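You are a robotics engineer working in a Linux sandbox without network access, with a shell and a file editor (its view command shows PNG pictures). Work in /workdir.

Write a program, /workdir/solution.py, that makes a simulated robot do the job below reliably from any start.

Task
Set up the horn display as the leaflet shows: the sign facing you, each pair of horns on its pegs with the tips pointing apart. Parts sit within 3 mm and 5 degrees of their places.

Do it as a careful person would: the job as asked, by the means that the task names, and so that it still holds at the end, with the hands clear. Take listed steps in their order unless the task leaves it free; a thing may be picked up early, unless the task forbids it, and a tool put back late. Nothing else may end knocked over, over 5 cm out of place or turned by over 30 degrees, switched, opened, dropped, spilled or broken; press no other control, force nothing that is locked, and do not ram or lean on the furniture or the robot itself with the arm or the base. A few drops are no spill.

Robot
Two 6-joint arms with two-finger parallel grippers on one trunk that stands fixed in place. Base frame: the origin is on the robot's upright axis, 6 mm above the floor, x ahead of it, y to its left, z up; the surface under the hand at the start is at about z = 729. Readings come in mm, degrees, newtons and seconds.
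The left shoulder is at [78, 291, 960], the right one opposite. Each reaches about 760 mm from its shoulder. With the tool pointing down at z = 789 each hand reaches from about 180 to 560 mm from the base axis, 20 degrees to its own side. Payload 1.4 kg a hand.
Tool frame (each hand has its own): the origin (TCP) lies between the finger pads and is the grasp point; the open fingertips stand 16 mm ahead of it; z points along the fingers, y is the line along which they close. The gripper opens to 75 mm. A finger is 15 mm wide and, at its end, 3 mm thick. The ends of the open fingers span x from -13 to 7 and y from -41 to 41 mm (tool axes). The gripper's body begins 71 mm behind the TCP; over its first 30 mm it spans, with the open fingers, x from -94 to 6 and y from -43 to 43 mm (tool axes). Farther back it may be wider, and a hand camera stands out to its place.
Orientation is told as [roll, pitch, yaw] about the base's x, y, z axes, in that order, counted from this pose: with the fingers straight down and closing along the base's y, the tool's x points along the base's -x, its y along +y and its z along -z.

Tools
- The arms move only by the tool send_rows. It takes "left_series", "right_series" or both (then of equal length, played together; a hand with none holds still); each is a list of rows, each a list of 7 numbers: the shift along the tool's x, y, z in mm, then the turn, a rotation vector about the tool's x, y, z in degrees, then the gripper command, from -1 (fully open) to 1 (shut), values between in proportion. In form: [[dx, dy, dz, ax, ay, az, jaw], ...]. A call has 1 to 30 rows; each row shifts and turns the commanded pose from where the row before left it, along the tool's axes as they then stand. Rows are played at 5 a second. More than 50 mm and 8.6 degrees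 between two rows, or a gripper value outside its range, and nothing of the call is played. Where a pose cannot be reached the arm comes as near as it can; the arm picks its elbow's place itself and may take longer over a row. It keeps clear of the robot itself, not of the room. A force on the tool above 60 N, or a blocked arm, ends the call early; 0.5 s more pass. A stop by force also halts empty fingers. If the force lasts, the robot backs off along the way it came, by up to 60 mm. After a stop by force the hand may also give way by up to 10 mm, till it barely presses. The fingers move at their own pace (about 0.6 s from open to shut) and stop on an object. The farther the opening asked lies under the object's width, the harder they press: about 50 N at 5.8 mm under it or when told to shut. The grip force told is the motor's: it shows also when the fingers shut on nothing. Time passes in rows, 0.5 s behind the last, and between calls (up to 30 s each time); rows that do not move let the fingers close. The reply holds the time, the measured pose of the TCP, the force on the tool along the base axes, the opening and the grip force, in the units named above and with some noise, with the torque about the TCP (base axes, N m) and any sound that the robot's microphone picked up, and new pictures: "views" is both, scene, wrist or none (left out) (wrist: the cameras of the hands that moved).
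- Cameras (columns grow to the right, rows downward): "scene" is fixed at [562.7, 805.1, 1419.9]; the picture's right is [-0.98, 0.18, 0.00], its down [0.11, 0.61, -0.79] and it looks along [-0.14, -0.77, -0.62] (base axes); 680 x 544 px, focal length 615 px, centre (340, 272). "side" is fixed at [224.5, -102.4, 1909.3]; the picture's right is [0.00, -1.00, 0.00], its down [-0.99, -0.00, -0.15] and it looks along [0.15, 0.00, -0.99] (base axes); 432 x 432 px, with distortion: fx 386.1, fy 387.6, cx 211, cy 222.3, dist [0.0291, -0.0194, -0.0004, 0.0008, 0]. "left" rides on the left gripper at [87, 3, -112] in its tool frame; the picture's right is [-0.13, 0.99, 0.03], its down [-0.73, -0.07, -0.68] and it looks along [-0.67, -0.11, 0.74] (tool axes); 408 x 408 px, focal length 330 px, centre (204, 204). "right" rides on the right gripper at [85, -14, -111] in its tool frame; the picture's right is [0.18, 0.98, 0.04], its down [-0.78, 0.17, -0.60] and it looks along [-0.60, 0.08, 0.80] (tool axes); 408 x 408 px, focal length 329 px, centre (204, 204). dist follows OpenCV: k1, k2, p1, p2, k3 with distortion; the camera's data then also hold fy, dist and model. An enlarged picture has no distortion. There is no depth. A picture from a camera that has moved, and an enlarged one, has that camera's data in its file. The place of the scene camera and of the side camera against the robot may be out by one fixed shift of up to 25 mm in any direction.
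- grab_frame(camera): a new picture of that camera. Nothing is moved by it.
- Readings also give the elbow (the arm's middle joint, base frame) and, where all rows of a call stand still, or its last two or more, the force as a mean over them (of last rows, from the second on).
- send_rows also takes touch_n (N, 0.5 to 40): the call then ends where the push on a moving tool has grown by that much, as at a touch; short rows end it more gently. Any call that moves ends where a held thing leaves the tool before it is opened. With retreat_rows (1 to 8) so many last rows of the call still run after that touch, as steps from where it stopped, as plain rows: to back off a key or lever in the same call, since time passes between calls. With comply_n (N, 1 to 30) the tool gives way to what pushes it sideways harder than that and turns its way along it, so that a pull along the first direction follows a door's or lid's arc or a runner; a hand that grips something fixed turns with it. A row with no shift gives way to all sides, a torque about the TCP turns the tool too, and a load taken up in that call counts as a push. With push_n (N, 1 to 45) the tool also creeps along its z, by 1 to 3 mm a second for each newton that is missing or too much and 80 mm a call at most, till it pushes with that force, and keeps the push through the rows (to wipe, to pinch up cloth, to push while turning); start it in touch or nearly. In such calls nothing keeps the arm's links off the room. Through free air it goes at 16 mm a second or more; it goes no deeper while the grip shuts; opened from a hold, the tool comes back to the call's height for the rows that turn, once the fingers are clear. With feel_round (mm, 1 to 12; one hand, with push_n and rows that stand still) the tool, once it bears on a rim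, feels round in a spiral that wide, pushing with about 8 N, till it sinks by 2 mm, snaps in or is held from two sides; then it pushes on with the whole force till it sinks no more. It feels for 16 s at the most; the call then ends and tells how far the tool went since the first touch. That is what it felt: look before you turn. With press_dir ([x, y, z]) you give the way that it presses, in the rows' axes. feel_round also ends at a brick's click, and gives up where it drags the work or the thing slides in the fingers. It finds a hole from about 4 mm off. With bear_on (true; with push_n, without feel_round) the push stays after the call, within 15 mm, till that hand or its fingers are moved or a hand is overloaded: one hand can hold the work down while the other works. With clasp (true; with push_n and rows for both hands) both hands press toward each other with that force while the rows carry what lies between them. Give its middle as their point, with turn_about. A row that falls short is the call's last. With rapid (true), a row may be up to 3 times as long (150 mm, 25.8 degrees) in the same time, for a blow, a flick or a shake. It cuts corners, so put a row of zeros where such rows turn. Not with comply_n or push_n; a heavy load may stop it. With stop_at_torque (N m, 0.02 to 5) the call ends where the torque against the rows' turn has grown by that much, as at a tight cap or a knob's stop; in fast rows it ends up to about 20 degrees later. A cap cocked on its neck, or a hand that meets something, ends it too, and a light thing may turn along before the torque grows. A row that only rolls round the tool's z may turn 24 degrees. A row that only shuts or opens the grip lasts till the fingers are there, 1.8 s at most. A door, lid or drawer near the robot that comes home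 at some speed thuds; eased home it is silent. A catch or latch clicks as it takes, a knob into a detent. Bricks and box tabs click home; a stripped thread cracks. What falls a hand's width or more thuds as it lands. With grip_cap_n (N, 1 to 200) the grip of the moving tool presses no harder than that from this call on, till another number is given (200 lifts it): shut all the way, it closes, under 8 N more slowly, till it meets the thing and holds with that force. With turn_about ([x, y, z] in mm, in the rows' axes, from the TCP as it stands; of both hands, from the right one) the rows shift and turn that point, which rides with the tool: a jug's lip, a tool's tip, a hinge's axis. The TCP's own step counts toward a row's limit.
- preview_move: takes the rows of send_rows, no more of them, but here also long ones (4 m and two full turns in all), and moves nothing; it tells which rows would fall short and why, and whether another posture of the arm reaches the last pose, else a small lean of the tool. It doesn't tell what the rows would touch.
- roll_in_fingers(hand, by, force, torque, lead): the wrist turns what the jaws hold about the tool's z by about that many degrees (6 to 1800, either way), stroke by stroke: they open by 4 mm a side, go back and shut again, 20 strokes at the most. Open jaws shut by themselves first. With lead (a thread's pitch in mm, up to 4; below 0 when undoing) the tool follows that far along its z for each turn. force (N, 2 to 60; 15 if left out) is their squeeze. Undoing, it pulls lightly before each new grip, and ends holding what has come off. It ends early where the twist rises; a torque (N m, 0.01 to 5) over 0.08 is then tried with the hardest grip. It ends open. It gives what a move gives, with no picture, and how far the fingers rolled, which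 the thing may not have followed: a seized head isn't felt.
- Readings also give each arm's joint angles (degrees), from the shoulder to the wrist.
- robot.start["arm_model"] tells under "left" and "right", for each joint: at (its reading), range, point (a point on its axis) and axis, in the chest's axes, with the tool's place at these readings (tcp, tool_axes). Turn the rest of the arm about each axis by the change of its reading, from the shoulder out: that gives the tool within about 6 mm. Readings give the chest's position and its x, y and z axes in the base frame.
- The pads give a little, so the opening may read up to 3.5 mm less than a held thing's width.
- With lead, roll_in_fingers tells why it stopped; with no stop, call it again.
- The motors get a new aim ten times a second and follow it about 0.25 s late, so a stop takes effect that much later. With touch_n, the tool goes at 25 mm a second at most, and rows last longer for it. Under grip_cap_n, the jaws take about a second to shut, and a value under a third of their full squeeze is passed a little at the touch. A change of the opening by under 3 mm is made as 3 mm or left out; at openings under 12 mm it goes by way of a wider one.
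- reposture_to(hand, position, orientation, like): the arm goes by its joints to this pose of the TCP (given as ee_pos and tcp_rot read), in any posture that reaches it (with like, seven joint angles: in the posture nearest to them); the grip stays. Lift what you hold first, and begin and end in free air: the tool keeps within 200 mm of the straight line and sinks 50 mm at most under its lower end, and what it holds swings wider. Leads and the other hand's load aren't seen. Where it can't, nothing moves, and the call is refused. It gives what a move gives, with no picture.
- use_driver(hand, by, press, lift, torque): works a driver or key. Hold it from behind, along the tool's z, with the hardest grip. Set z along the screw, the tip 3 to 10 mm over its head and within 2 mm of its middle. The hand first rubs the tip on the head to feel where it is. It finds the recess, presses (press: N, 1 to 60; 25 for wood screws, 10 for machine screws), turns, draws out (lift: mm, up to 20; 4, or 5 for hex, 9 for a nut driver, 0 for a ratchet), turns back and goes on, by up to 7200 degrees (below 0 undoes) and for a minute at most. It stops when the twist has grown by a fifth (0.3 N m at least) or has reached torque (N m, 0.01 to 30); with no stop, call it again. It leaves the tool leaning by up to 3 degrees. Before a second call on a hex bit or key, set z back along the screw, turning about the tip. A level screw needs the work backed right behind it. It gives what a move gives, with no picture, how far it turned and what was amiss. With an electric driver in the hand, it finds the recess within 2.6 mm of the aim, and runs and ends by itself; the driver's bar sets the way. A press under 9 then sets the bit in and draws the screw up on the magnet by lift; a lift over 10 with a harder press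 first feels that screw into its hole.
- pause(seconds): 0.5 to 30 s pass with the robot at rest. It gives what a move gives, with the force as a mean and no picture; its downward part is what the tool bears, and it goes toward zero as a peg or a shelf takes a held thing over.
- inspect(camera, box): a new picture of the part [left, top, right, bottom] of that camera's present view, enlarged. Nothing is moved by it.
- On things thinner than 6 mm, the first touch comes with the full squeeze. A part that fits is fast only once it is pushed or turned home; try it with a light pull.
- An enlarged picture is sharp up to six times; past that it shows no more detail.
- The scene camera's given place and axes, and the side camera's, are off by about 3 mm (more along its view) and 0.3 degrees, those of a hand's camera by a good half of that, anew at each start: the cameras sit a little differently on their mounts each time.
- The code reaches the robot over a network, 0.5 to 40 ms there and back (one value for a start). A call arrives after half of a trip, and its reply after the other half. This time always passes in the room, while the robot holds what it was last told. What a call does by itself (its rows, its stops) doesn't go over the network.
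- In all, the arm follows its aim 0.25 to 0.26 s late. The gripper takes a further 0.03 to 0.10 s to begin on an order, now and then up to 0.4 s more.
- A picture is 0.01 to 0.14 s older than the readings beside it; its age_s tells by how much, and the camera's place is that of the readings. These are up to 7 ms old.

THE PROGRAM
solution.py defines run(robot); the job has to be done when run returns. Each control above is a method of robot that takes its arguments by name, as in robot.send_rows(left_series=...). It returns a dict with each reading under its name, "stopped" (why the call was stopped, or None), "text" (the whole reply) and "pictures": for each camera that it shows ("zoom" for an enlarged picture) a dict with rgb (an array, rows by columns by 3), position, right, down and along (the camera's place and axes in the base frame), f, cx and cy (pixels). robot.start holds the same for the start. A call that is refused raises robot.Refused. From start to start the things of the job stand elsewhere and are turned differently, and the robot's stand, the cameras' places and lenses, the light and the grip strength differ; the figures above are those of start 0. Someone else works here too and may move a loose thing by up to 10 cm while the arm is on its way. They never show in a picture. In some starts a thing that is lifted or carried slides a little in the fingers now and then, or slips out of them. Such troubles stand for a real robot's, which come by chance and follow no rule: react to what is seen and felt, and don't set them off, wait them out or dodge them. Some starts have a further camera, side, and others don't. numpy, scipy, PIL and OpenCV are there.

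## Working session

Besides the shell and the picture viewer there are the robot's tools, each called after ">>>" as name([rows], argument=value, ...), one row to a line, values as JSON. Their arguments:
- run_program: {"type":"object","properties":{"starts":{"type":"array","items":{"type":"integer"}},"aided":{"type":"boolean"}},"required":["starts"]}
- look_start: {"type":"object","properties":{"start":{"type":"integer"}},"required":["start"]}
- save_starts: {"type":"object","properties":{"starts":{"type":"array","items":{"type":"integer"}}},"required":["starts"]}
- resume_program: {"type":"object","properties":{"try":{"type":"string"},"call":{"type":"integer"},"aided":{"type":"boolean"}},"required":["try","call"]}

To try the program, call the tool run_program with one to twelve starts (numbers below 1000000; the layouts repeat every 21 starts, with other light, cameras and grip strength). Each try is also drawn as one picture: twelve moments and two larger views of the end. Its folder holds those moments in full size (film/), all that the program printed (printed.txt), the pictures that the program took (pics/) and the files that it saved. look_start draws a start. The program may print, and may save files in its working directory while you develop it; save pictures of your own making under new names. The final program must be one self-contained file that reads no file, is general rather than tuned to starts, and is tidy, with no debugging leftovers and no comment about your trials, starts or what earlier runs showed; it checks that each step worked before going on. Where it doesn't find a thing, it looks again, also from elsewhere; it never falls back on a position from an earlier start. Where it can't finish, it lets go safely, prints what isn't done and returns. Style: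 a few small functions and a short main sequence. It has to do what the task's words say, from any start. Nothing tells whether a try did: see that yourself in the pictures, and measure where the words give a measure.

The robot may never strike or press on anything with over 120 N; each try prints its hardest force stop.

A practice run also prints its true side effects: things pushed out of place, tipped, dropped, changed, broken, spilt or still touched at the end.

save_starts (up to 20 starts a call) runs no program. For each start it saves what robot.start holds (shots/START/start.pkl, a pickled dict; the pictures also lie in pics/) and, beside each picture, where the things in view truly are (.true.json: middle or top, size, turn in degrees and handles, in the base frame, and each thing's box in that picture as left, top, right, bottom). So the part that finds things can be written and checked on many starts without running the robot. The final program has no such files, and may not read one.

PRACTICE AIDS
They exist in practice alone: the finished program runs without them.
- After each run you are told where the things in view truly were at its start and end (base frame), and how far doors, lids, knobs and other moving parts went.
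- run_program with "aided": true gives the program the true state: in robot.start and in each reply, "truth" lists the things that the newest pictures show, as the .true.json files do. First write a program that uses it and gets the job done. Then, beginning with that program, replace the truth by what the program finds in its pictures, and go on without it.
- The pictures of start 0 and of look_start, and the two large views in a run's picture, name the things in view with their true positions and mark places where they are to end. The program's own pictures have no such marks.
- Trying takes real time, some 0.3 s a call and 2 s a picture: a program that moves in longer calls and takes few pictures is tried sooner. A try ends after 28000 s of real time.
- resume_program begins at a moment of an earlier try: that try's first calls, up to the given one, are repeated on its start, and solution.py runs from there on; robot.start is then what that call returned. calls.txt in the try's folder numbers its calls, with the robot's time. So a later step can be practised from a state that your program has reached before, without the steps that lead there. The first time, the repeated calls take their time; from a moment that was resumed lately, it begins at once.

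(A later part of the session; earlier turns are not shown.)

```bash
cd /workdir; cat src/act.py
```

```text
# ---------------------------------------------------------------- handling the parts
# How high over its seat a part stays if it misses its joints.
RIM = {"side": TENON_DEPTH, "shelf": TAB_HEIGHT, "sign": POST_TOP - NOTCH_Z + SIGN_CUT, "horn": 11.1}
PRELOAD, ENTERED = 4.5, 2.4
SQUEEZE = {"side": 35, "shelf": 35, "sign": 50, "horn": 20}


def ease(arm, T, pace=3.0, give=6.0, stride=9.0):
    """Go straight to a pose nearby; tells whether the way was free, and takes the push off if it was not."""
    start, lag = arm.tool.T, arm.lag
    way = T[:3, 3] - start[:3, 3]
    stops = between(start, T, np.linspace(0, 1, int(norm(way) / stride) + 2))
    for here, there in zip(stops, stops[1:]):
        arm.slide(arm.tool.T @ inv(here) @ there, pace)
        push = arm.lag - lag
        log('   ease', there[:3, 3] - start[:3, 3], 'push', push, REC.last[arm.hand + '_ft_force'])
        if -push @ unit(way) > give or norm(push) > give + 5:
            arm.slide(pose(0.8 * push) @ arm.tool.T, 3)
            return False
    return True


def settle(arm, T, points=np.zeros((1, 3)), within=0.6):
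    """Nudge the tool toward a pose, till some points that ride on it stand over their goals."""
    lag = arm.lag
    for attempt in range(20):
        miss = norm((apply(arm.tool.T, points) - apply(T, points)) * [1, 1, 0.4]).max()
        if max(miss, norm(offset(arm.tool.T, T)[3:]) / 1.5) < within + 0.03 * attempt:
            break
        if norm(arm.lag - lag) > 7:
            arm.slide(pose(arm.lag - lag) @ arm.tool.T, 3)
            raise Trouble(f"something is in the way of the {arm.hand} hand")
        arm.slide(between(arm.tool.T, T, 0.7), 3)
    log('  settle', attempt, miss, ft(arm))


def within_reach(cell, arm, poses):
    """The poses up to the first for which the arm lacks reach or room."""
    postures, room = arm.reach(poses)
    gaps = arm.gaps(postures, arm.balls(postures, arm.opening), cell.fixtures + cell.other(arm).parts()).min(1)
    fine = (room > min(room[0], 1)) & (gaps > min(gaps[0], 0) - 4)
    return poses[:1 + np.append(fine[1:], False).argmin()]


def reachable(cell, arm, T):
    """The last pose on the straight way to T for which the arm has reach and room."""
    return within_reach(cell, arm, between(arm.tool.T, T, np.linspace(0, 1, 11)))[-1]


def reach_for(cell, arm, thing, grip):
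    """Bring the open hand to a thing that stands, lies or is held by the other hand, watching it on the way."""
    sigma = loose(1, 0.7) if thing.kind != "horn" else np.r_[1, 1, 0.5, 0.1, 0.1, 1.5] if upright(thing) else loose(1.5, 4)
    opened = grip.pose @ grip.aside
    arm.set_jaw(grip.width + SPARE[thing.kind], grip_cap_n=SQUEEZE[thing.kind])
    advance(cell, arm, thing.world @ opened @ pose(-STAND_OFF * Z))
    for back in (22, 0):
        gauge(cell, arm, thing, sigma)
        if not ease(arm, thing.world @ opened @ pose(-back * Z), 6, stride=15):
            raise Trouble(f"something is in the way to the {thing.kind}")
    settle(arm, thing.world @ opened, within=0.9)


def take(cell, arm, thing, grip):
    reach_for(cell, arm, thing, grip)
    arm.send(np.tile(offset(grip.aside, np.eye(4)) / 3, (3, 1)), grip.width + 1)
    arm.set_jaw(0)
    log('grip', arm.opening, grip.width, offset(thing.world @ grip.pose, arm.tool.T), ft(arm))
    if not grip.width - 4 < arm.opening < grip.width + 5:
        raise Trouble(f"the fingers missed the {thing.kind}")
    thing.attach(arm.tool)
    thing.T = pose(-(thing.T @ grip.pose)[1, 3] * Y) @ thing.T
    arm.held, arm.held_width = thing, arm.opening


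def pick(cell, arm, thing, grip):
    take(cell, arm, thing, grip)
    if not ease(arm, reachable(cell, arm, pose(HOVER[thing.kind][2] * Z) @ arm.tool.T), 4, 11, 14):
        let_go(cell, arm, SPARE[thing.kind])
        raise Trouble(f"the {thing.kind} is stuck")
    gauge(cell, arm, thing, SLIP)


def carry(cell, arm, T):
    """Take the held thing to a pose, and see shortly before it whether the thing has slid in the fingers."""
    thing, seat = arm.held, arm.held.T
    advance(cell, arm, T @ inv(seat), 4)
    rest(cell, cell.other(arm), arm.reach(T @ inv(seat))[0])
    gauge(cell, arm, thing, SLIP)
    if abs(offset(inv(seat), inv(thing.T))).max() > 5:
        raise Trouble(f"the {thing.kind} has slid in the fingers")
    travel(cell, arm, arm.reach(T @ inv(thing.T))[0])


def let_go(cell, arm, spare):
    """Open the hand by so many mm if it is shut, and draw it back as far as the arm's joints allow."""
    thing, arm.held = arm.held, None
    if thing and thing.parent is arm.tool:
        thing.attach(None)
    if arm.jaw == 0:
        arm.set_jaw(arm.opening + spare)
    arm.slide(reachable(cell, arm, arm.tool.T @ pose(-STAND_OFF * Z)), 8)
    arm.locate(arm.modelled)


def misses(cell, thing, target):
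    """How far the thing's two joints are from their seats."""
    return joints(cell, thing.kind, thing.world) - joints(cell, thing.kind, target)


def plunge(cell, arm, height):
    """Lower the held thing onto a rim that lies so far below it, and press lightly."""
    drops, drift = np.linspace(0, height + PRELOAD, 11)[1:], arm.drift(joints(cell, arm.held.kind, arm.held.world).mean(0))
    arm.trace(pose(-np.outer(drops, Z) - np.outer(np.maximum(drops - height, 0), 0.6 * drift)) @ arm.tool.T)


def rub(cell, arm, left, hanging, push):
    """Draw the joints that are hanging on their rim slowly across their seats, in a wavy line."""
    ends, t = joints(cell, arm.held.kind, arm.held.world), np.linspace(0, 1, 31)[1:, None]
    middle, spread, miss = ends.mean(0), ends[1] - ends[0], left[hanging].mean(0) * [1, 1, 0]
    way = -unit(miss)
    shift, swivel = 2 * way - miss, 0 * Z
    if norm(spread) > 100:
        sweeps = (2 * way - left) * hanging[:, None] * [1, 1, 0]
        shift, swivel = sweeps.mean(0), np.degrees(np.cross(spread, sweeps[1] - sweeps[0])) * Z / (spread @ spread)
    shifts = t * (shift + push - PRELOAD * (arm.drift(middle) + Z))
    shifts += 2.2 * np.minimum(8 * t * (1 - t), 1) * np.sin(10 * np.pi * t) * np.cross(Z, way)
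    arm.trace(pose(middle + shifts, rot(t * swivel)) @ pose(-middle) @ arm.tool.T)


def rub_in(cell, arm, target, rim):
    """Lower the held thing, and rub it on the rim of its joints as long as it stays there."""
    lag = arm.lag
    plunge(cell, arm, misses(cell, arm.held, target)[:, 2].mean() - rim)
    for _ in range(3):
        left = misses(cell, arm.held, target)
        log('   rub?', left.ravel(), 'push', arm.lag - lag, REC.last[arm.hand + '_ft_force'])
        if left[:, 2].max() < rim - ENTERED:
            break
        rub(cell, arm, left, left[:, 2] >= max(rim - ENTERED, left[:, 2].max() - 1.5), arm.lag - lag)


def tip_in(cell, arm, target, rim):
    """Set the leaning sign's lower edge into the notches' mouths, draw it against their near walls, and tip it up."""
    sign, ahead, lag = arm.held, cell.base.T[:3, 0], arm.lag
    leans = np.r_[[SIGN_ENTRY] * 3, np.linspace(SIGN_ENTRY, 7, 16)]
    seats = target[:3, 3] + np.outer(rim - (NOTCH_WIDTH - SIGN_THICK) / np.sin(np.radians(leans)), Z)
    press = -arm.drift(seats[0]) - Z
    arm.slide(pose((seats[0] - sign.world[:3, 3]) * Z) @ arm.tool.T, 1.5)
    log('   set in', misses(cell, sign, target).ravel(), 'push', arm.lag - lag)
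    for pull in (3, 6, 9):
        arm.slide(pose(seats[0] - sign.world[:3, 3] + arm.lag - lag + press - pull * ahead) @ arm.tool.T, 1)
        log('   drawn', pull, misses(cell, sign, target).ravel(), 'push', arm.lag - lag)
        if misses(cell, sign, target)[:, 0].max() < 0.5:
            break
    edge, pulls = sign.world[:3, 3], np.interp(leans, (15, SIGN_ENTRY), (0.5, pull - 1))
    aims = seats + arm.lag - lag + np.outer(np.interp(leans, (15, 20), (4, 2.5)), press) - np.outer(pulls, ahead)
    turns = rot(np.outer(SIGN_ENTRY - leans, cell.base.T[:3, 1]))
    arm.trace(within_reach(cell, arm, pose(aims, turns) @ pose(-edge) @ arm.tool.T))


def in_mouth(cell, thing, place, left):
    """Whether the thing's joints, which miss their seats by so much, have passed the rim; a leaning sign sinks less."""
    depth = RIM[thing.kind] * cell.scale - left[:, 2].max()
    if thing.kind == "sign":
        return depth > np.interp(-offset(place, thing.world)[4], (9, 14), (ENTERED, 1.5)) and abs(left[:, 0] - 0.7).max() < 1.5
    return depth > ENTERED and norm(left[:, :2]).max() < 2.6


def stand_up(cell, arm, place):
    """Loosen the grip on the sign, which leans in the notches' mouths, and right it with the nearer finger."""
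    arm.set_jaw(arm.held_width + 4)
    side, opening = -np.sign(arm.tool.T[:3, 1] @ place[:3, 0]), arm.held_width + SPARE["sign"]
    tip = inv(place) @ arm.tool.T @ pose((0, side * arm.opening / 2, 16), rot(12 * side * X))
    tip[0, 3] = -SIGN_THICK / 2 - 1
    arm.slide(reachable(cell, arm, place @ tip @ pose((0, -side * opening / 2, -16))), 3, jaw=opening)


def sink(cell, arm, place, seat):
    """Right the held thing in the mouth of its joints, and lower it as far as the arm reaches; returns how far it falls short."""
    thing = arm.held
    if thing.kind in LEANS:
        pivot = MOUTH[thing.kind] * Z
        righted = thing.world @ pose(pivot, rot(-offset(place, thing.world)[4] * Y)) @ pose(-pivot)
        ease(arm, reachable(cell, arm, righted @ inv(thing.T)), 2)
    log('  righted', offset(place, thing.world), ft(arm))
    if thing.kind == "sign" and offset(place, thing.world)[4] < -2:
        stand_up(cell, arm, place)
        return 0.0
    goal = reachable(cell, arm, pose(-(misses(cell, thing, seat)[:, 2].max() + 1) * Z) @ arm.tool.T)
    ease(arm, goal, 2, 3, 7)
    log('  SHORT', thing.kind, norm(goal[:3, 3] - arm.tool.T[:3, 3]))
    return norm(goal[:3, 3] - arm.tool.T[:3, 3])


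def insert(cell, arm, place, seat, target):
    """Work the held thing into its joints, measuring anew each time it stays on their rim or is held up."""
    thing = arm.held
    rim = felt = RIM[thing.kind] * cell.scale
    for attempt in range(7):
        ease(arm, pose((rim + 4) * Z) @ target @ inv(thing.T))
        gauge(cell, arm, thing, SLIP / 2, target)
        if thing.kind == "sign":
            work_in, lead, felt = tip_in, 2.2 * cell.base.T[:3, 0] + 2 * Z, rim
        else:
            work_in, lead = rub_in, -0.7 * arm.drift(thing.world[:3, 3]) + np.r_[cell.random.normal(0, 0.7, 2), 0] * (attempt > 1)
        settle(arm, pose((rim + 2) * Z + lead) @ target @ inv(thing.T), joints(cell, thing.kind, thing.T), 1.0 if thing.kind == "sign" else 0.6)
        lag = arm.lag
        work_in(cell, arm, target, felt)
        gauge(cell, arm, thing, SLIP / 2, target)
        left = misses(cell, thing, target)
        log('  PLUNGED', attempt, left.ravel(), 'rim', rim, 'push', arm.lag - lag, 'drift', arm.drift(thing.world[:3, 3])[:2], ft(arm))
        if in_mouth(cell, thing, place, left @ place[:3, :3] + (rim - felt) * Z):
            arm.slide(pose((arm.lag - lag) * [1, 1, 0]) @ arm.tool.T, 3)
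            mouth = arm.tool.T
            if sink(cell, arm, place, seat) < (8 if thing.kind == "sign" else 4.5) + 0.6 * attempt:
                return
            felt = np.clip(misses(cell, thing, seat)[:, 2].max(), rim - 5, rim)
            arm.slide(mouth, 3)
        arm.slide(pose(arm.lag - lag + (rim + 2 - left[:, 2].min()) * Z) @ arm.tool.T, 3)
    raise Trouble(f"the {thing.kind} did not go into its joints")


def confirm(cell, thing, place, expected):
    """See how a thing sits that has been left at its place, and count it as mounted if it is home."""
    thing.T = expected
    share, = audit(cell, [thing])
    log('  AUDIT', share, offset(place, thing.T))
    if share < CREDIBLE:
        raise Trouble(f"the {thing.kind} is not in its place")
    if sits(thing, place):
        thing.T = place
        cell.mounted.append(thing)


def release(cell, arm, place, expected):
    thing, tool = arm.held, arm.tool.T
    let_go(cell, arm, SPARE[thing.kind])
    confirm(cell, thing, place, expected)
    cell.last_grips = {thing: [grip_list([inv(thing.T) @ tool], [arm.held_width], [-2])]} if thing.kind == "horn" else {}


def mount(cell, arm, place, tilt):
    """Put the held thing in its place, as far home as the arm can follow it.

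    The sign goes in off to one side, so that the notches guide its lower edge and not its cuts.
    """
    thing, seat = arm.held, place
    if thing.kind == "sign":
        side = min((1, -1), key=lambda side: norm(apply(place, side * SLOT_Y * Y) - list(SHOULDER.values())).min())
        seat, tilt = place @ pose((0, 7 * side, SIGN_CUT * cell.scale)), turn(-SIGN_ENTRY * Y)
    target = pose((place - seat)[2, 3] * Z) @ seat @ tilt
    carry(cell, arm, pose(cell.base.T[:3, :3] @ HOVER[thing.kind]) @ target)
    if thing.kind != "horn":
        keep_in_sight(cell, arm, target)
    gauge(cell, arm, thing, SLIP, target)
    insert(cell, arm, place, seat, target)
    release(cell, arm, place, seat)


def nudge(cell, arm, sign, grip, place):
    """Push the sign along the notches till its cuts drop over the posts, which sway along for some mm."""
    reach_for(cell, arm, sign, grip)
    beside, inward = arm.tool.T, -np.sign(grip.pose[1, 3])
    length = norm(grip.aside[:3, 3]) - inward * offset(place, sign.T)[1] + min(4 + 2 * cell.nudges, 10)
    cell.nudges += 1
    log('  nudge', offset(place, sign.T)[1], length, ft(arm))
    arm.slide(reachable(cell, arm, pose(length * (inward * place[:3, 1] - 0.3 * Z)) @ beside), 1.2)
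    log('  nudged', offset(place, arm.tool.T)[:3] - offset(place, beside)[:3], ft(arm))
    arm.slide(beside, 4)
    let_go(cell, arm, 0)
    confirm(cell, sign, place, place)


def turn_on_peg(cell, arm, horn, grip, place):
    angle = wrap(heading(place) - heading(horn.T))
    take(cell, arm, horn, grip)
    arm.slide(horn.world @ turn(angle * Z) @ inv(horn.T), 3)
    release(cell, arm, place, place)


def hand_over(cell, giver, target, grip):
    thing, taker = giver.held, cell.other(giver)
    carry(cell, giver, target)
    take(cell, taker, thing, grip)
    let_go(cell, giver, SPARE[thing.kind])
    gauge(cell, taker, thing, SLIP)


def set_down(cell, arm, spot, tilt):
    """Set the held thing on the bench, and let go when it bears on it."""
    thing, target = arm.held, spot @ tilt
    hover = pose(HOVER[thing.kind][2] * Z) @ target
    if arm.doubts < 2:
        carry(cell, arm, hover)
    else:
        travel(cell, arm, arm.reach(hover @ inv(thing.T))[0])
    ease(arm, pose(5 * Z) @ target @ inv(thing.T), 4)
    ease(arm, pose(-12 * Z) @ arm.tool.T, 2, 2.2, 2)
    log('  down', offset(target, thing.world))
    let_go(cell, arm, 2 * SPARE[thing.kind])
    thing.T = spot


def carry_out(cell, thing, move):
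    log('==', move.how, move.cost, move.arm.hand, thing.kind, thing.colour, move.grip.pose[:3, 3], 10 * move.grip.pose[:3, 2], rotvec(move.grip.tilt))
    if move.how == "mount" and thing.kind == "horn" and not thing.parent and sits(thing, move.target, 25):
        return turn_on_peg(cell, move.arm, thing, move.grip, move.target)
    if move.how == "nudge":
        return nudge(cell, move.arm, thing, move.grip, move.target)
    if not move.arm.held:
        pick(cell, move.arm, thing, move.grip)
    if move.how == "mount":
        mount(cell, move.arm, move.target, move.grip.tilt)
    elif move.how == "hand over":
        hand_over(cell, move.arm, move.target, move.next_grip)
    else:
        set_down(cell, move.arm, move.target, move.grip.tilt)
        look_for(cell, thing, 20)
```

```bash
cd /workdir; cat src/watch.py src/main.py; cat exp11.py; cat devwrap.py
```

```text
# ---------------------------------------------------------------- watching a part
# Half the way between a part's two joints, and the room round each that is worth enlarging.
JOINTS = {"side": (33 * X, box((-20, 20), (-20, 20), (-4, 50))), "horn": (0 * X, box((-24, 24), (-24, 24), (-6, 66))),
          "shelf": (SLOT_Y * Y, box((-30, 30), (-30, 30), (-10, 42))), "sign": (SLOT_Y * Y, box((-30, 30), (-30, 30), (-20, 48)))}
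SLIP, FAR_SLIP = np.array([1.5, 0.7, 1.5, 1.5, 3, 1.5]), np.array([12, 0.7, 12, 1.5, 14, 1.5])
CREDIBLE = 0.53  # the least share of a thing's edges that close pictures show where it truly is


def joints(cell, kind, T):
    return apply(T, (np.outer((-1, 1), JOINTS[kind][0]) + MOUTH[kind] * Z) * cell.scale)


def joint_zones(cell, thing, *targets):
    """Points round each of the thing's joints and its target; joints that lie close together share one zone."""
    spread, around = JOINTS[thing.kind]
    around = around * ((1.7, 1.7, 1) if targets and thing.kind == "horn" else 1)
    zones = np.hstack([joints(cell, thing.kind, T)[:, None] + around @ T[:3, :3].T for T in (thing.world, *targets)])
    return zones if norm(spread) > 50 else [np.vstack(zones)]


def shoot(cell, sources, thing, *targets):
    """For each camera, enlarged views of those joints of the thing, and of their targets, that it has before it."""
    zones, shots = joint_zones(cell, thing, *targets), []
    for source in sources:
        views = [cell.view(source, zone) for zone in zones if cell.blank_view(source).sees(zone, []).mean() > 0.3]
        shots.append((source, views + ([cell.view(source)] if source is sources[0] and len(views) < len(zones) else [])))
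    return [(source, views) for source, views in shots if views]


def keep_in_sight(cell, arm, target):
    """Turn the idle hand's camera on the held board's joints, unless two cameras can relate it to its place already."""
    idle, zones = cell.other(arm), joint_zones(cell, arm.held, target)
    edges = np.vstack([apply(board.world, board.shape.edges[:, :3]) for board in landmarks(cell, arm.held, target)[0]]) + Z
    own, *others = (cell.blank_view(source) for source in (arm, idle, *cell.cameras))
    witnesses = sum(max(view.sees(zone, []).mean() for zone in zones) > 0.3 for view in others)
    log('  sight', witnesses, own.sees(edges, cell.things).sum())
    if witnesses + (own.sees(edges, cell.things).sum() > 20) < 2:
        log('KEEP IN SIGHT')
        face(cell, idle, np.vstack(zones), 380, [own, *others[1:]])


def restore(poses):
    for frame, T in poses.items():
        frame.T = T


def measure(cell, shots, thing, sigma, boards=(), supports=()):
    """Fit each shot's camera, then the thing, within sigma if that will do; returns the shares of edges met.

    The boards serve as landmarks, and the supports among them have the last word.
    """
    holder, free, views = thing.parent, {}, [view for _, own in shots for view in own]
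    scene = cell.things + [Frame(pose(-2 * Z), cell.mat.shape, cell.mat)]
    seat = Frame(np.eye(4), parent=holder) if holder else Frame(thing.T)
    thing.attach(seat)
    guesses = [{seat: sigma}]
    for source, own in shots:
        pivot, holds = Frame(pose(thing.middle)), source in cell.arms and source.held is thing
        if holds:
            holder.attach(pivot)
            guesses += [{seat: sigma / 3, pivot: loose(4, 0.8)}] * bool(boards)
        for view in own:
            view.camera.attach(holder if holds else pivot)
        free[pivot] = loose(0.7, 0.1) if source in cell.cameras else loose(1, 0.2)
    usual, trials = len(guesses), []
    guesses += [{seat: wider} for wider in [np.maximum(sigma, loose(4, 3)), loose(8, 10)] + [FAR_SLIP] * 7 * bool(holder)]
    start = best = {frame: frame.T for frame in (*free, seat)}
    for guess in guesses:
        restore(start)
        if len(trials) > usual + 2:
            seat.T = best[seat] @ step(cell.random.normal(0, 0.6 * FAR_SLIP))
        for pivot, (_, own) in zip(free, shots):
            fit(own, boards if trials else [thing, *boards], {pivot: 3 * free[pivot]}, scene, 40)
        fit(views, [thing, *boards] if len(guess) > 1 else [thing], guess, scene, 80 if trials else 24, len(trials) >= usual)
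        marks = fit(views, [thing, *boards], {**free, seat: np.minimum(guess[seat] / 3, 2)}, scene, 8 if trials else 1)
        merit = marks.prod(1).sum() / (marks[:, 1].sum() + 10) + marks[0].prod() / (marks[0, 1] + 10)
        trials.append((merit - 0.05 * (len(trials) >= usual), marks[0, 0], {frame: frame.T for frame in start}))
        _, share, best = max(trials, key=lambda trial: trial[0])
        if share > (0.67 if len(trials) > usual else 1 if boards else 0.74):
            break
    restore(best)
    marks = fit(views, [thing, *supports], {**free, seat: sigma / 3}, scene, 1)
    log('meas', thing.kind, [round(float(t[0]), 2) for t in trials], marks.round(2).tolist(), 'seat', offset(start[seat], seat.T), 'piv', *[p.T[:3, 3] - start[p][:3, 3] for p in list(free)[:1]]); show(views, [thing, *boards], cell)
    thing.attach(holder)
    return marks.prod(1) / (marks[:, 1] + 10)


def follow_taper(arm):
    """Where the jaws have closed further on a horn, it has slid out of them as far as its taper tells."""
    if arm.held and arm.held.kind == "horn" and arm.opening < arm.held_width - 1.5:
        rings = arm.held.shape.rings
        before, now = (rings[abs(2 * rings[:, 3] - width).argmin(), :3] for width in (arm.held_width, arm.opening))
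        arm.held.T, arm.held_width = arm.held.T @ pose(before - now), arm.opening
        log('TAPER', before - now)


def gauge(cell, arm, thing, sigma, target=None):
    """Measure how a thing stands against the hand and, near its target, against the parts already mounted."""
    sources, boards, supports = [arm, cell.other(arm), *cell.cameras], [], []
    if arm.held and arm.opening < 3:
        raise Trouble(f"the {thing.kind} has slipped out of the fingers")
    follow_taper(arm)
    if target is None:
        shots = shoot(cell, sources[:1] if thing.kind == "horn" else sources, thing)
    else:
        shots = shoot(cell, sources, thing, target)
        boards, supports = landmarks(cell, thing, target)
    shares = measure(cell, shots, thing, sigma, boards, supports)
    for source, views in shots:
        if source is arm or source is cell.other(arm) and source.held:
            source.locate(views[-1].camera.world @ inv(source.mount))
    if target is not None: log('  off', offset(target, thing.world))
    arm.doubts = arm.doubts + 1 if shares[0] < CREDIBLE else 0
    if arm.doubts:
        raise Trouble(f"the {thing.kind} is not where it should be")
    if supports and shares[1:].max() < 0.38:
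        raise Trouble(f"the place for the {thing.kind} is not where it should be")


def landmarks(cell, thing, target):
    """The boards already mounted, and those of them on which the thing is to rest."""
    boards = [other for other in cell.mounted if other is not thing and other.kind != "horn"]
    return boards, [board for board in boards if clearance(carried(target, thing.shape.balls), [board]) < 1]


def audit(cell, things):
    """Measure things that should sit in their places; returns the shares of their edges met."""
    shots, sigma = [], loose(0.6, 0.5)
    if things[0].kind == "horn":
        points = np.vstack([apply(thing.T, thing.shape.rings[8:, :3]) for thing in things])
        behind = unit(Z - 0.6 * np.mean([thing.T[:3, 0] for thing in things], 0))
        shots = [(None, [view]) for view in close_views(cell, points, 170 + 15 * len(things), 2 + len(things) // 3, behind, 80)]
        sigma = np.r_[0.6, 0.6, 0.3, 0.03, 0.03, 6]
    else:
        rest_both(cell)
    shares = []
    for thing in things:
        sources = list(cell.cameras) + ([] if len(shots) > 1 else cell.arms)
        shares.append(measure(cell, shots + shoot(cell, sources, thing), thing, sigma, *landmarks(cell, thing, thing.T))[0])
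    return shares


def sits(thing, poses, degrees=2.5):
    """Whether the thing is in one of the poses, turned about its upright by so many degrees at most."""
    errors = offset(poses, thing.world) / (2.2, 2.2, 5 if thing.kind == "horn" else 2.2, 3.5, 3.5, degrees)
    return bool(((norm(errors[..., :3]) < 1) & (norm(errors[..., 3:5]) < 1) & (abs(errors[..., 5]) < 1)).any())


# ---------------------------------------------------------------- the job
Place = collections.namedtuple("Place", "name kind colour poses")


def places(cell, colours):
    """Where the parts belong on the base, in the leaflet's order."""
    def at(x, y, z, *headings):
        return pose(np.array([x, y, z]) * cell.scale, rot(np.outer(headings, Z)))

    levels = (0, STEP_Z[0] + SHELF_THICK, STEP_Z[1] + SHELF_THICK)
    found = [Place(f"{name} side", "side", "", at(SLOT_X, y, 0, 0)) for name, y in (("left", SLOT_Y), ("right", -SLOT_Y))]
    found += [Place(f"{name} shelf", "shelf", "", at(ROW_X[row], 0, levels[row], 0, 180)) for name, row in (("lower", 1), ("upper", 2))]
    found += [Place("sign", "sign", "", at(SLOT_X + NOTCH_X, 0, NOTCH_Z - SIGN_CUT, 0))]
    for row, peg in itertools.product((2, 1, 0), (0, 3, 1, 2)):
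        colour = colours[2 * row + peg // 2]
        found.append(Place(f"{('left', 'right')[peg % 2]} {colour} horn", "horn", colour,
                           at(ROW_X[row], PEG_Y[peg], levels[row], (90, -90)[peg % 2])))
    return found


def occupant(cell, place):
    return next((thing for thing in cell.mounted if thing.kind == place.kind and sits(thing, cell.base.T @ place.poses)), None)


def recover(cell, thing):
    """After a failed step: free the hands, and find out where the base and the thing are now."""
    for arm in cell.arms:
        cell.mishaps.append(arm.tool.T)
        with contextlib.suppress(Trouble):
            arm.set_jaw(arm.jaw)
        with contextlib.suppress(Trouble):
            if arm.held and arm.opening > 3:
                follow_taper(arm)
                ease(arm, reachable(cell, arm, pose(15 * Z) @ arm.tool.T))
            elif arm.jaw == 0 or clearance(carried(arm.tool.T, np.zeros((1, 4))), [thing]) < 20:
                let_go(cell, arm, SPARE[thing.kind])
    follow_base(cell)
    if thing in cell.things and not thing.parent and (thing.kind == "horn" or audit(cell, [thing])[0] < SURE):
        look_for(cell, thing, 110)


def choose(cell, place):
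    """The part for a place, and the next move with it."""
    for look in range(2):
        things = [arm.held for arm in cell.arms if arm.held] or [
            thing for thing in cell.things if (thing.kind, thing.colour) == (place.kind, place.colour) and thing not in cell.mounted]
        goal = cell.base.T @ place.poses
        things = [thing for thing in things if norm(thing.world[:3, 3] - goal[0, :3, 3]) < 20] or things
        if things:
            return min(((thing, plan(cell, thing, goal)) for thing in things), key=lambda pair: pair[1].cost)
        if not look:
            find_again(cell, place.kind)
    return None, NO_MOVE


def fill(cell, place):
    """Bring a fitting part to its place, move by move, and recover from those that fail."""
    for _ in range(12):
        if occupant(cell, place):
            return
        with contextlib.suppress(Trouble):
            thing, move = choose(cell, place)
            if not thing:
                break
            try:
                if move.arm:
                    carry_out(cell, thing, move)
                else: log('NO MOVE')
            except Trouble as trouble:
                log('TROUBLE', trouble)
                print(f"At the {place.name}: {trouble}.")
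                recover(cell, thing)
    put_away(cell)


def put_away(cell):
    """Set down on the bench whatever a hand still holds."""
    for arm in cell.arms * 3:
        if arm.held:
            thing, grips = arm.held, grip_list([inv(arm.held.T)], [arm.opening], [0])
            stances = [poses for poses, _ in stances_of(thing.kind, thing.shape)]
            stances.append(resting(thing.shape, thing.world[None, :3, :3]))
            move = cheapest(dearer(plan_set_down(cell, thing, arm, grips, arm, grips, poses), 9 * rank)
                            for rank, poses in enumerate(stances))
            with contextlib.suppress(Trouble):
                if move.arm:
                    carry_out(cell, thing, move)


def check_horns(cell, wanted):
    """Measure the mounted horns once more; those that are out of place count as loose again."""
    for side in (1, -1):
        filled = [(occupant(cell, place), place) for place in wanted
                  if place.kind == "horn" and side * place.poses[0, 1, 3] > 0 and occupant(cell, place)]
        for (horn, place), share in zip(filled, audit(cell, [horn for horn, _ in filled]) if filled else []):
            log('CHECK', place.name, share, offset(cell.base.T @ place.poses[0], horn.T))
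            if share < 0.48 or not sits(horn, cell.base.T @ place.poses, 3.3):
                cell.mounted.remove(horn)
            else:
                horn.T = cell.base.T @ place.poses[0]


def assemble(cell, wanted):
    """Fill the places in their order, then check the horns and mend what is amiss."""
    for _ in range(3):
        for place in wanted:
            fill(cell, place)
            if place.kind != "horn" and not occupant(cell, place):
                break
        check_horns(cell, wanted)
        if all(occupant(cell, place) for place in wanted):
            return


def run(robot):
    cell, wanted = Cell(robot), []
    try:
        wanted = places(cell, survey(cell))
        assemble(cell, wanted)
    except (Trouble, robot.Refused) as trouble:
        print(f"Giving up: {trouble}.")
    put_away(cell)
    rest_both(cell)
    rest_both(cell)
    missing = [place.name for place in wanted if not occupant(cell, place)] if wanted else ["the whole display"]
    print(f"Not done: {', '.join(missing)}." if missing else "The display is set up.")
_survey,_fill,_Cell=survey,fill,Cell
DEV={}
def Cell(robot):
    global cell
    if robot.start.get('time_s',1)>0.5:
        globals()['Cell']=_Cell;cell,d=load_state(robot,open('/workdir/resume.txt').read().split()[0]);DEV['colours']=d['colours'];REC.n=d['n'] if type(REC).__name__!='Replay' else 0
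    else: cell=_Cell(robot)
    return cell
def survey(cell):
    if 'colours' not in DEV: DEV['colours']=_survey(cell)
    return DEV['colours']
def fill(cell,P):
    if occupant(cell,P): return
    cell.robot.pause(seconds=0.5);dump_state(cell,'state%d.pkl'%REC.n,colours=DEV['colours']);log('#####',P.name,REC.last['time_s'])
    DEV['k']=DEV.get('k',0)+1
    if DEV['k']>COUNT or _os.path.exists('/workdir/STOP') and type(REC).__name__!='Replay': raise Trouble('dev stop')
    _fill(cell,P)
def main(robot):
    _run(robot)
    if 'colours' in DEV and robot.truth: judge(robot,DEV['colours'])
COUNT=60

# ---- development wrapper: records every call so that the try can be replayed offline
import pickle as _pk, time as _tm, traceback as _tb, os as _os
cv2.setNumThreads(1)
np.set_printoptions(precision=1,suppress=True,linewidth=200)
_lf=None
def log(*a):
    global _lf
    if _lf is None: _lf=open('log.txt','w')
    print('[%d]'%REC.n,*[round(float(x),2) if isinstance(x,(float,np.floating)) else x for x in a],file=_lf,flush=True)
class Rec:
    def __init__(s,robot):
        s.robot=robot;s.start=robot.start;s.Refused=robot.Refused;s.n=0;s.f=open('rec.pkl','wb');_pk.dump(robot.start,s.f);s.last=robot.start;s.truth=robot.start.get('truth')
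    def __getattr__(s,name):
        def call(**k):
            try: r=getattr(s.robot,name)(**k)
            except s.Refused as e:
                _pk.dump((name,k,str(e)),s.f);s.f.flush();log('REFUSED',e);raise
            s.n+=1
            d=dict(r);d['pictures']={c:{**p,'rgb':cv2.imencode('.png',p['rgb'],[16,1])[1]} for c,p in r.get('pictures',{}).items()}
            _pk.dump((name,k,d),s.f);s.f.flush()
            if 'time_s' in r: s.last=r
            if r.get('truth'): s.truth=r['truth']
            return r
        return call
def run(robot):
    global REC
    REC=robot if type(robot).__name__=='Replay' else Rec(robot);t=_tm.time()
    try: main(REC)
    except Exception:
        if type(robot).__name__=='Replay': raise
        log(_tb.format_exc());print(_tb.format_exc()[-400:])
    import resource
    print('calls',REC.n,'real %.0f cpu %.0f MB %.0f'%(_tm.time()-t,_tm.process_time(),resource.getrusage(0).ru_maxrss/1e3))

def dump_state(cell,name,**extra):
    import sys,types
    def fr(f): return dict(T=f.T,kind=f.kind,colour=f.colour,parent=f.parent is not None,blocks=f.shape.blocks,edges=f.shape.edges)
    _pk.dump(dict(n=REC.n,scale=cell.scale,things=[fr(t) for t in cell.things],fixtures=[fr(t) for t in cell.fixtures],unknown=[fr(t) for t in cell.unknown],mounted=[cell.things.index(t) for t in cell.mounted],
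       cameras=cell.cameras,bare=cell.bare_spots,arms=[(a.flaws,a.mount,a.told_mount) for a in cell.arms],pics={k:{**p,'rgb':p['rgb']*0} for k,p in cell.robot.start['pictures'].items()},**extra),open(name,'wb'))
def load_state(robot,path):
    d=_pk.load(open(path,'rb'));robot.start=dict(robot.start,pictures=d['pics'])
    if 'left_ee_pos' not in robot.start: robot.start=dict(robot.pause(seconds=0.5),pictures=d['pics'])
    cell=Cell(robot);cell.scale=d['scale'];cell.cameras=d['cameras'];cell.bare_spots=d['bare']
    def fr(f):
        t=Frame(f['T'],cell.shape(f['kind']) if f['kind'] in('base',*KIT) else Shape(f['blocks'],f['edges']),cell.base if f['parent'] else None,f['kind']);t.colour=f['colour'];return t
    cell.things=[fr(f) for f in d['things']];cell.base=cell.things[0];cell.fixtures=[fr(f) for f in d['fixtures']];cell.mat=cell.fixtures[-1];cell.unknown=[fr(f) for f in d['unknown']];cell.mounted=[cell.things[i] for i in d['mounted']]
    for a,(a.flaws,a.mount,a.told_mount) in zip(cell.arms,d['arms']): a.sense(a.sensed);a.rest_toward(cell.base.middle)
    return cell,d
def ft(a): return 'F%s g%.1f/%.0f lag%s'%(REC.last[a.hand+'_ft_force'],a.opening,REC.last[a.hand+'_grasp_force'],(a.sensed[:3,3]-a.aim[:3,3]))
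def _draw(v,things,scene):
    im=np.ascontiguousarray((255*(v.rgb[...,::-1]/255)**.7).astype('u1'))
    for t in things:
        W=t.world;P=apply(W,t.shape.outline(apply(inv(W),v.eye))[:,:3]);P=P[v.sees(P,scene if t in scene else [t,*scene],t)]
        for u in v.project(P): cv2.circle(im,tuple(np.round(u*16).astype(int)),18,(255,255,0) if t is things[0] else (0,255,0),-1,cv2.LINE_AA,4)
    return cv2.resize(im,(im.shape[1]*408//im.shape[0],408),interpolation=cv2.INTER_AREA)
def show(views,things,cell):
    if not views: return
    ims=[_draw(v,things,cell.things) for v in views];ims=[np.pad(i,((0,0),(0,max(0,408-i.shape[1])),(0,0)))[:,(max(i.shape[1],408)-408)//2:][:,:408] for i in ims]
    k=3 if len(ims)!=4 else 4;ims+=[ims[0]*0]*(-len(ims)%k if len(ims)>k else 0)
    d='/workdir/tmp/dbg' if type(REC).__name__=='Replay' else 'dbg';_os.makedirs(d,exist_ok=True)
    cv2.imwrite(d+'/%04d.jpg'%REC.n,np.vstack([np.hstack(ims[i:i+k]) for i in range(0,len(ims),k)]))
def judge(robot,colours):
    """aided runs only: true errors of the mounted parts"""
    T={}
    for c in robot.start['pictures']:
        for t in robot.grab_frame(camera=c).get('truth') or []: T[t['name'],tuple(t['centre'])]=t
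    T=list(T.values());sd=sorted([t for t in T if 'side' in t['name']],key=lambda t:-t['centre'][1])
    if len(sd)<2: return
    _pk.dump(T,open('end.pkl','wb'))
    a,b=(np.array(t['centre']) for t in sd);s=norm(a-b)/2/SLOT_Y;h=np.degrees(np.arctan2(*(a-b)[1::-1]))-90
    B=pose((a+b)/2,rot(Z*h))@pose(-s*np.array([SLOT_X,0,64.8]));o=[]
    class C: base=Frame(B);scale=s
    for P in places(C,colours):
        P=P._replace(poses=B@P.poses);c=apply(P.poses[0],s*np.array({'side':Z*64.8,'shelf':Z*0.9,'sign':Z*36,'horn':[3.9,0,32.6]}[P.kind]))
        L=[t for t in T if P.kind in t['name'] and P.colour in t['name']]
        if not L: o.append('?');continue
        t=min(L,key=lambda t:norm(t['centre']-c));y=wrap(t['yaw']+90-heading(P.poses[0]));y=wrap(2*y)/2 if P.kind=='shelf' else y
        o.append('%.0f/%.0f'%(norm(t['centre']-c),y)+('t%d'%t['tilt'])*(t['tilt']>0))
    print('TRUE',*o)
```

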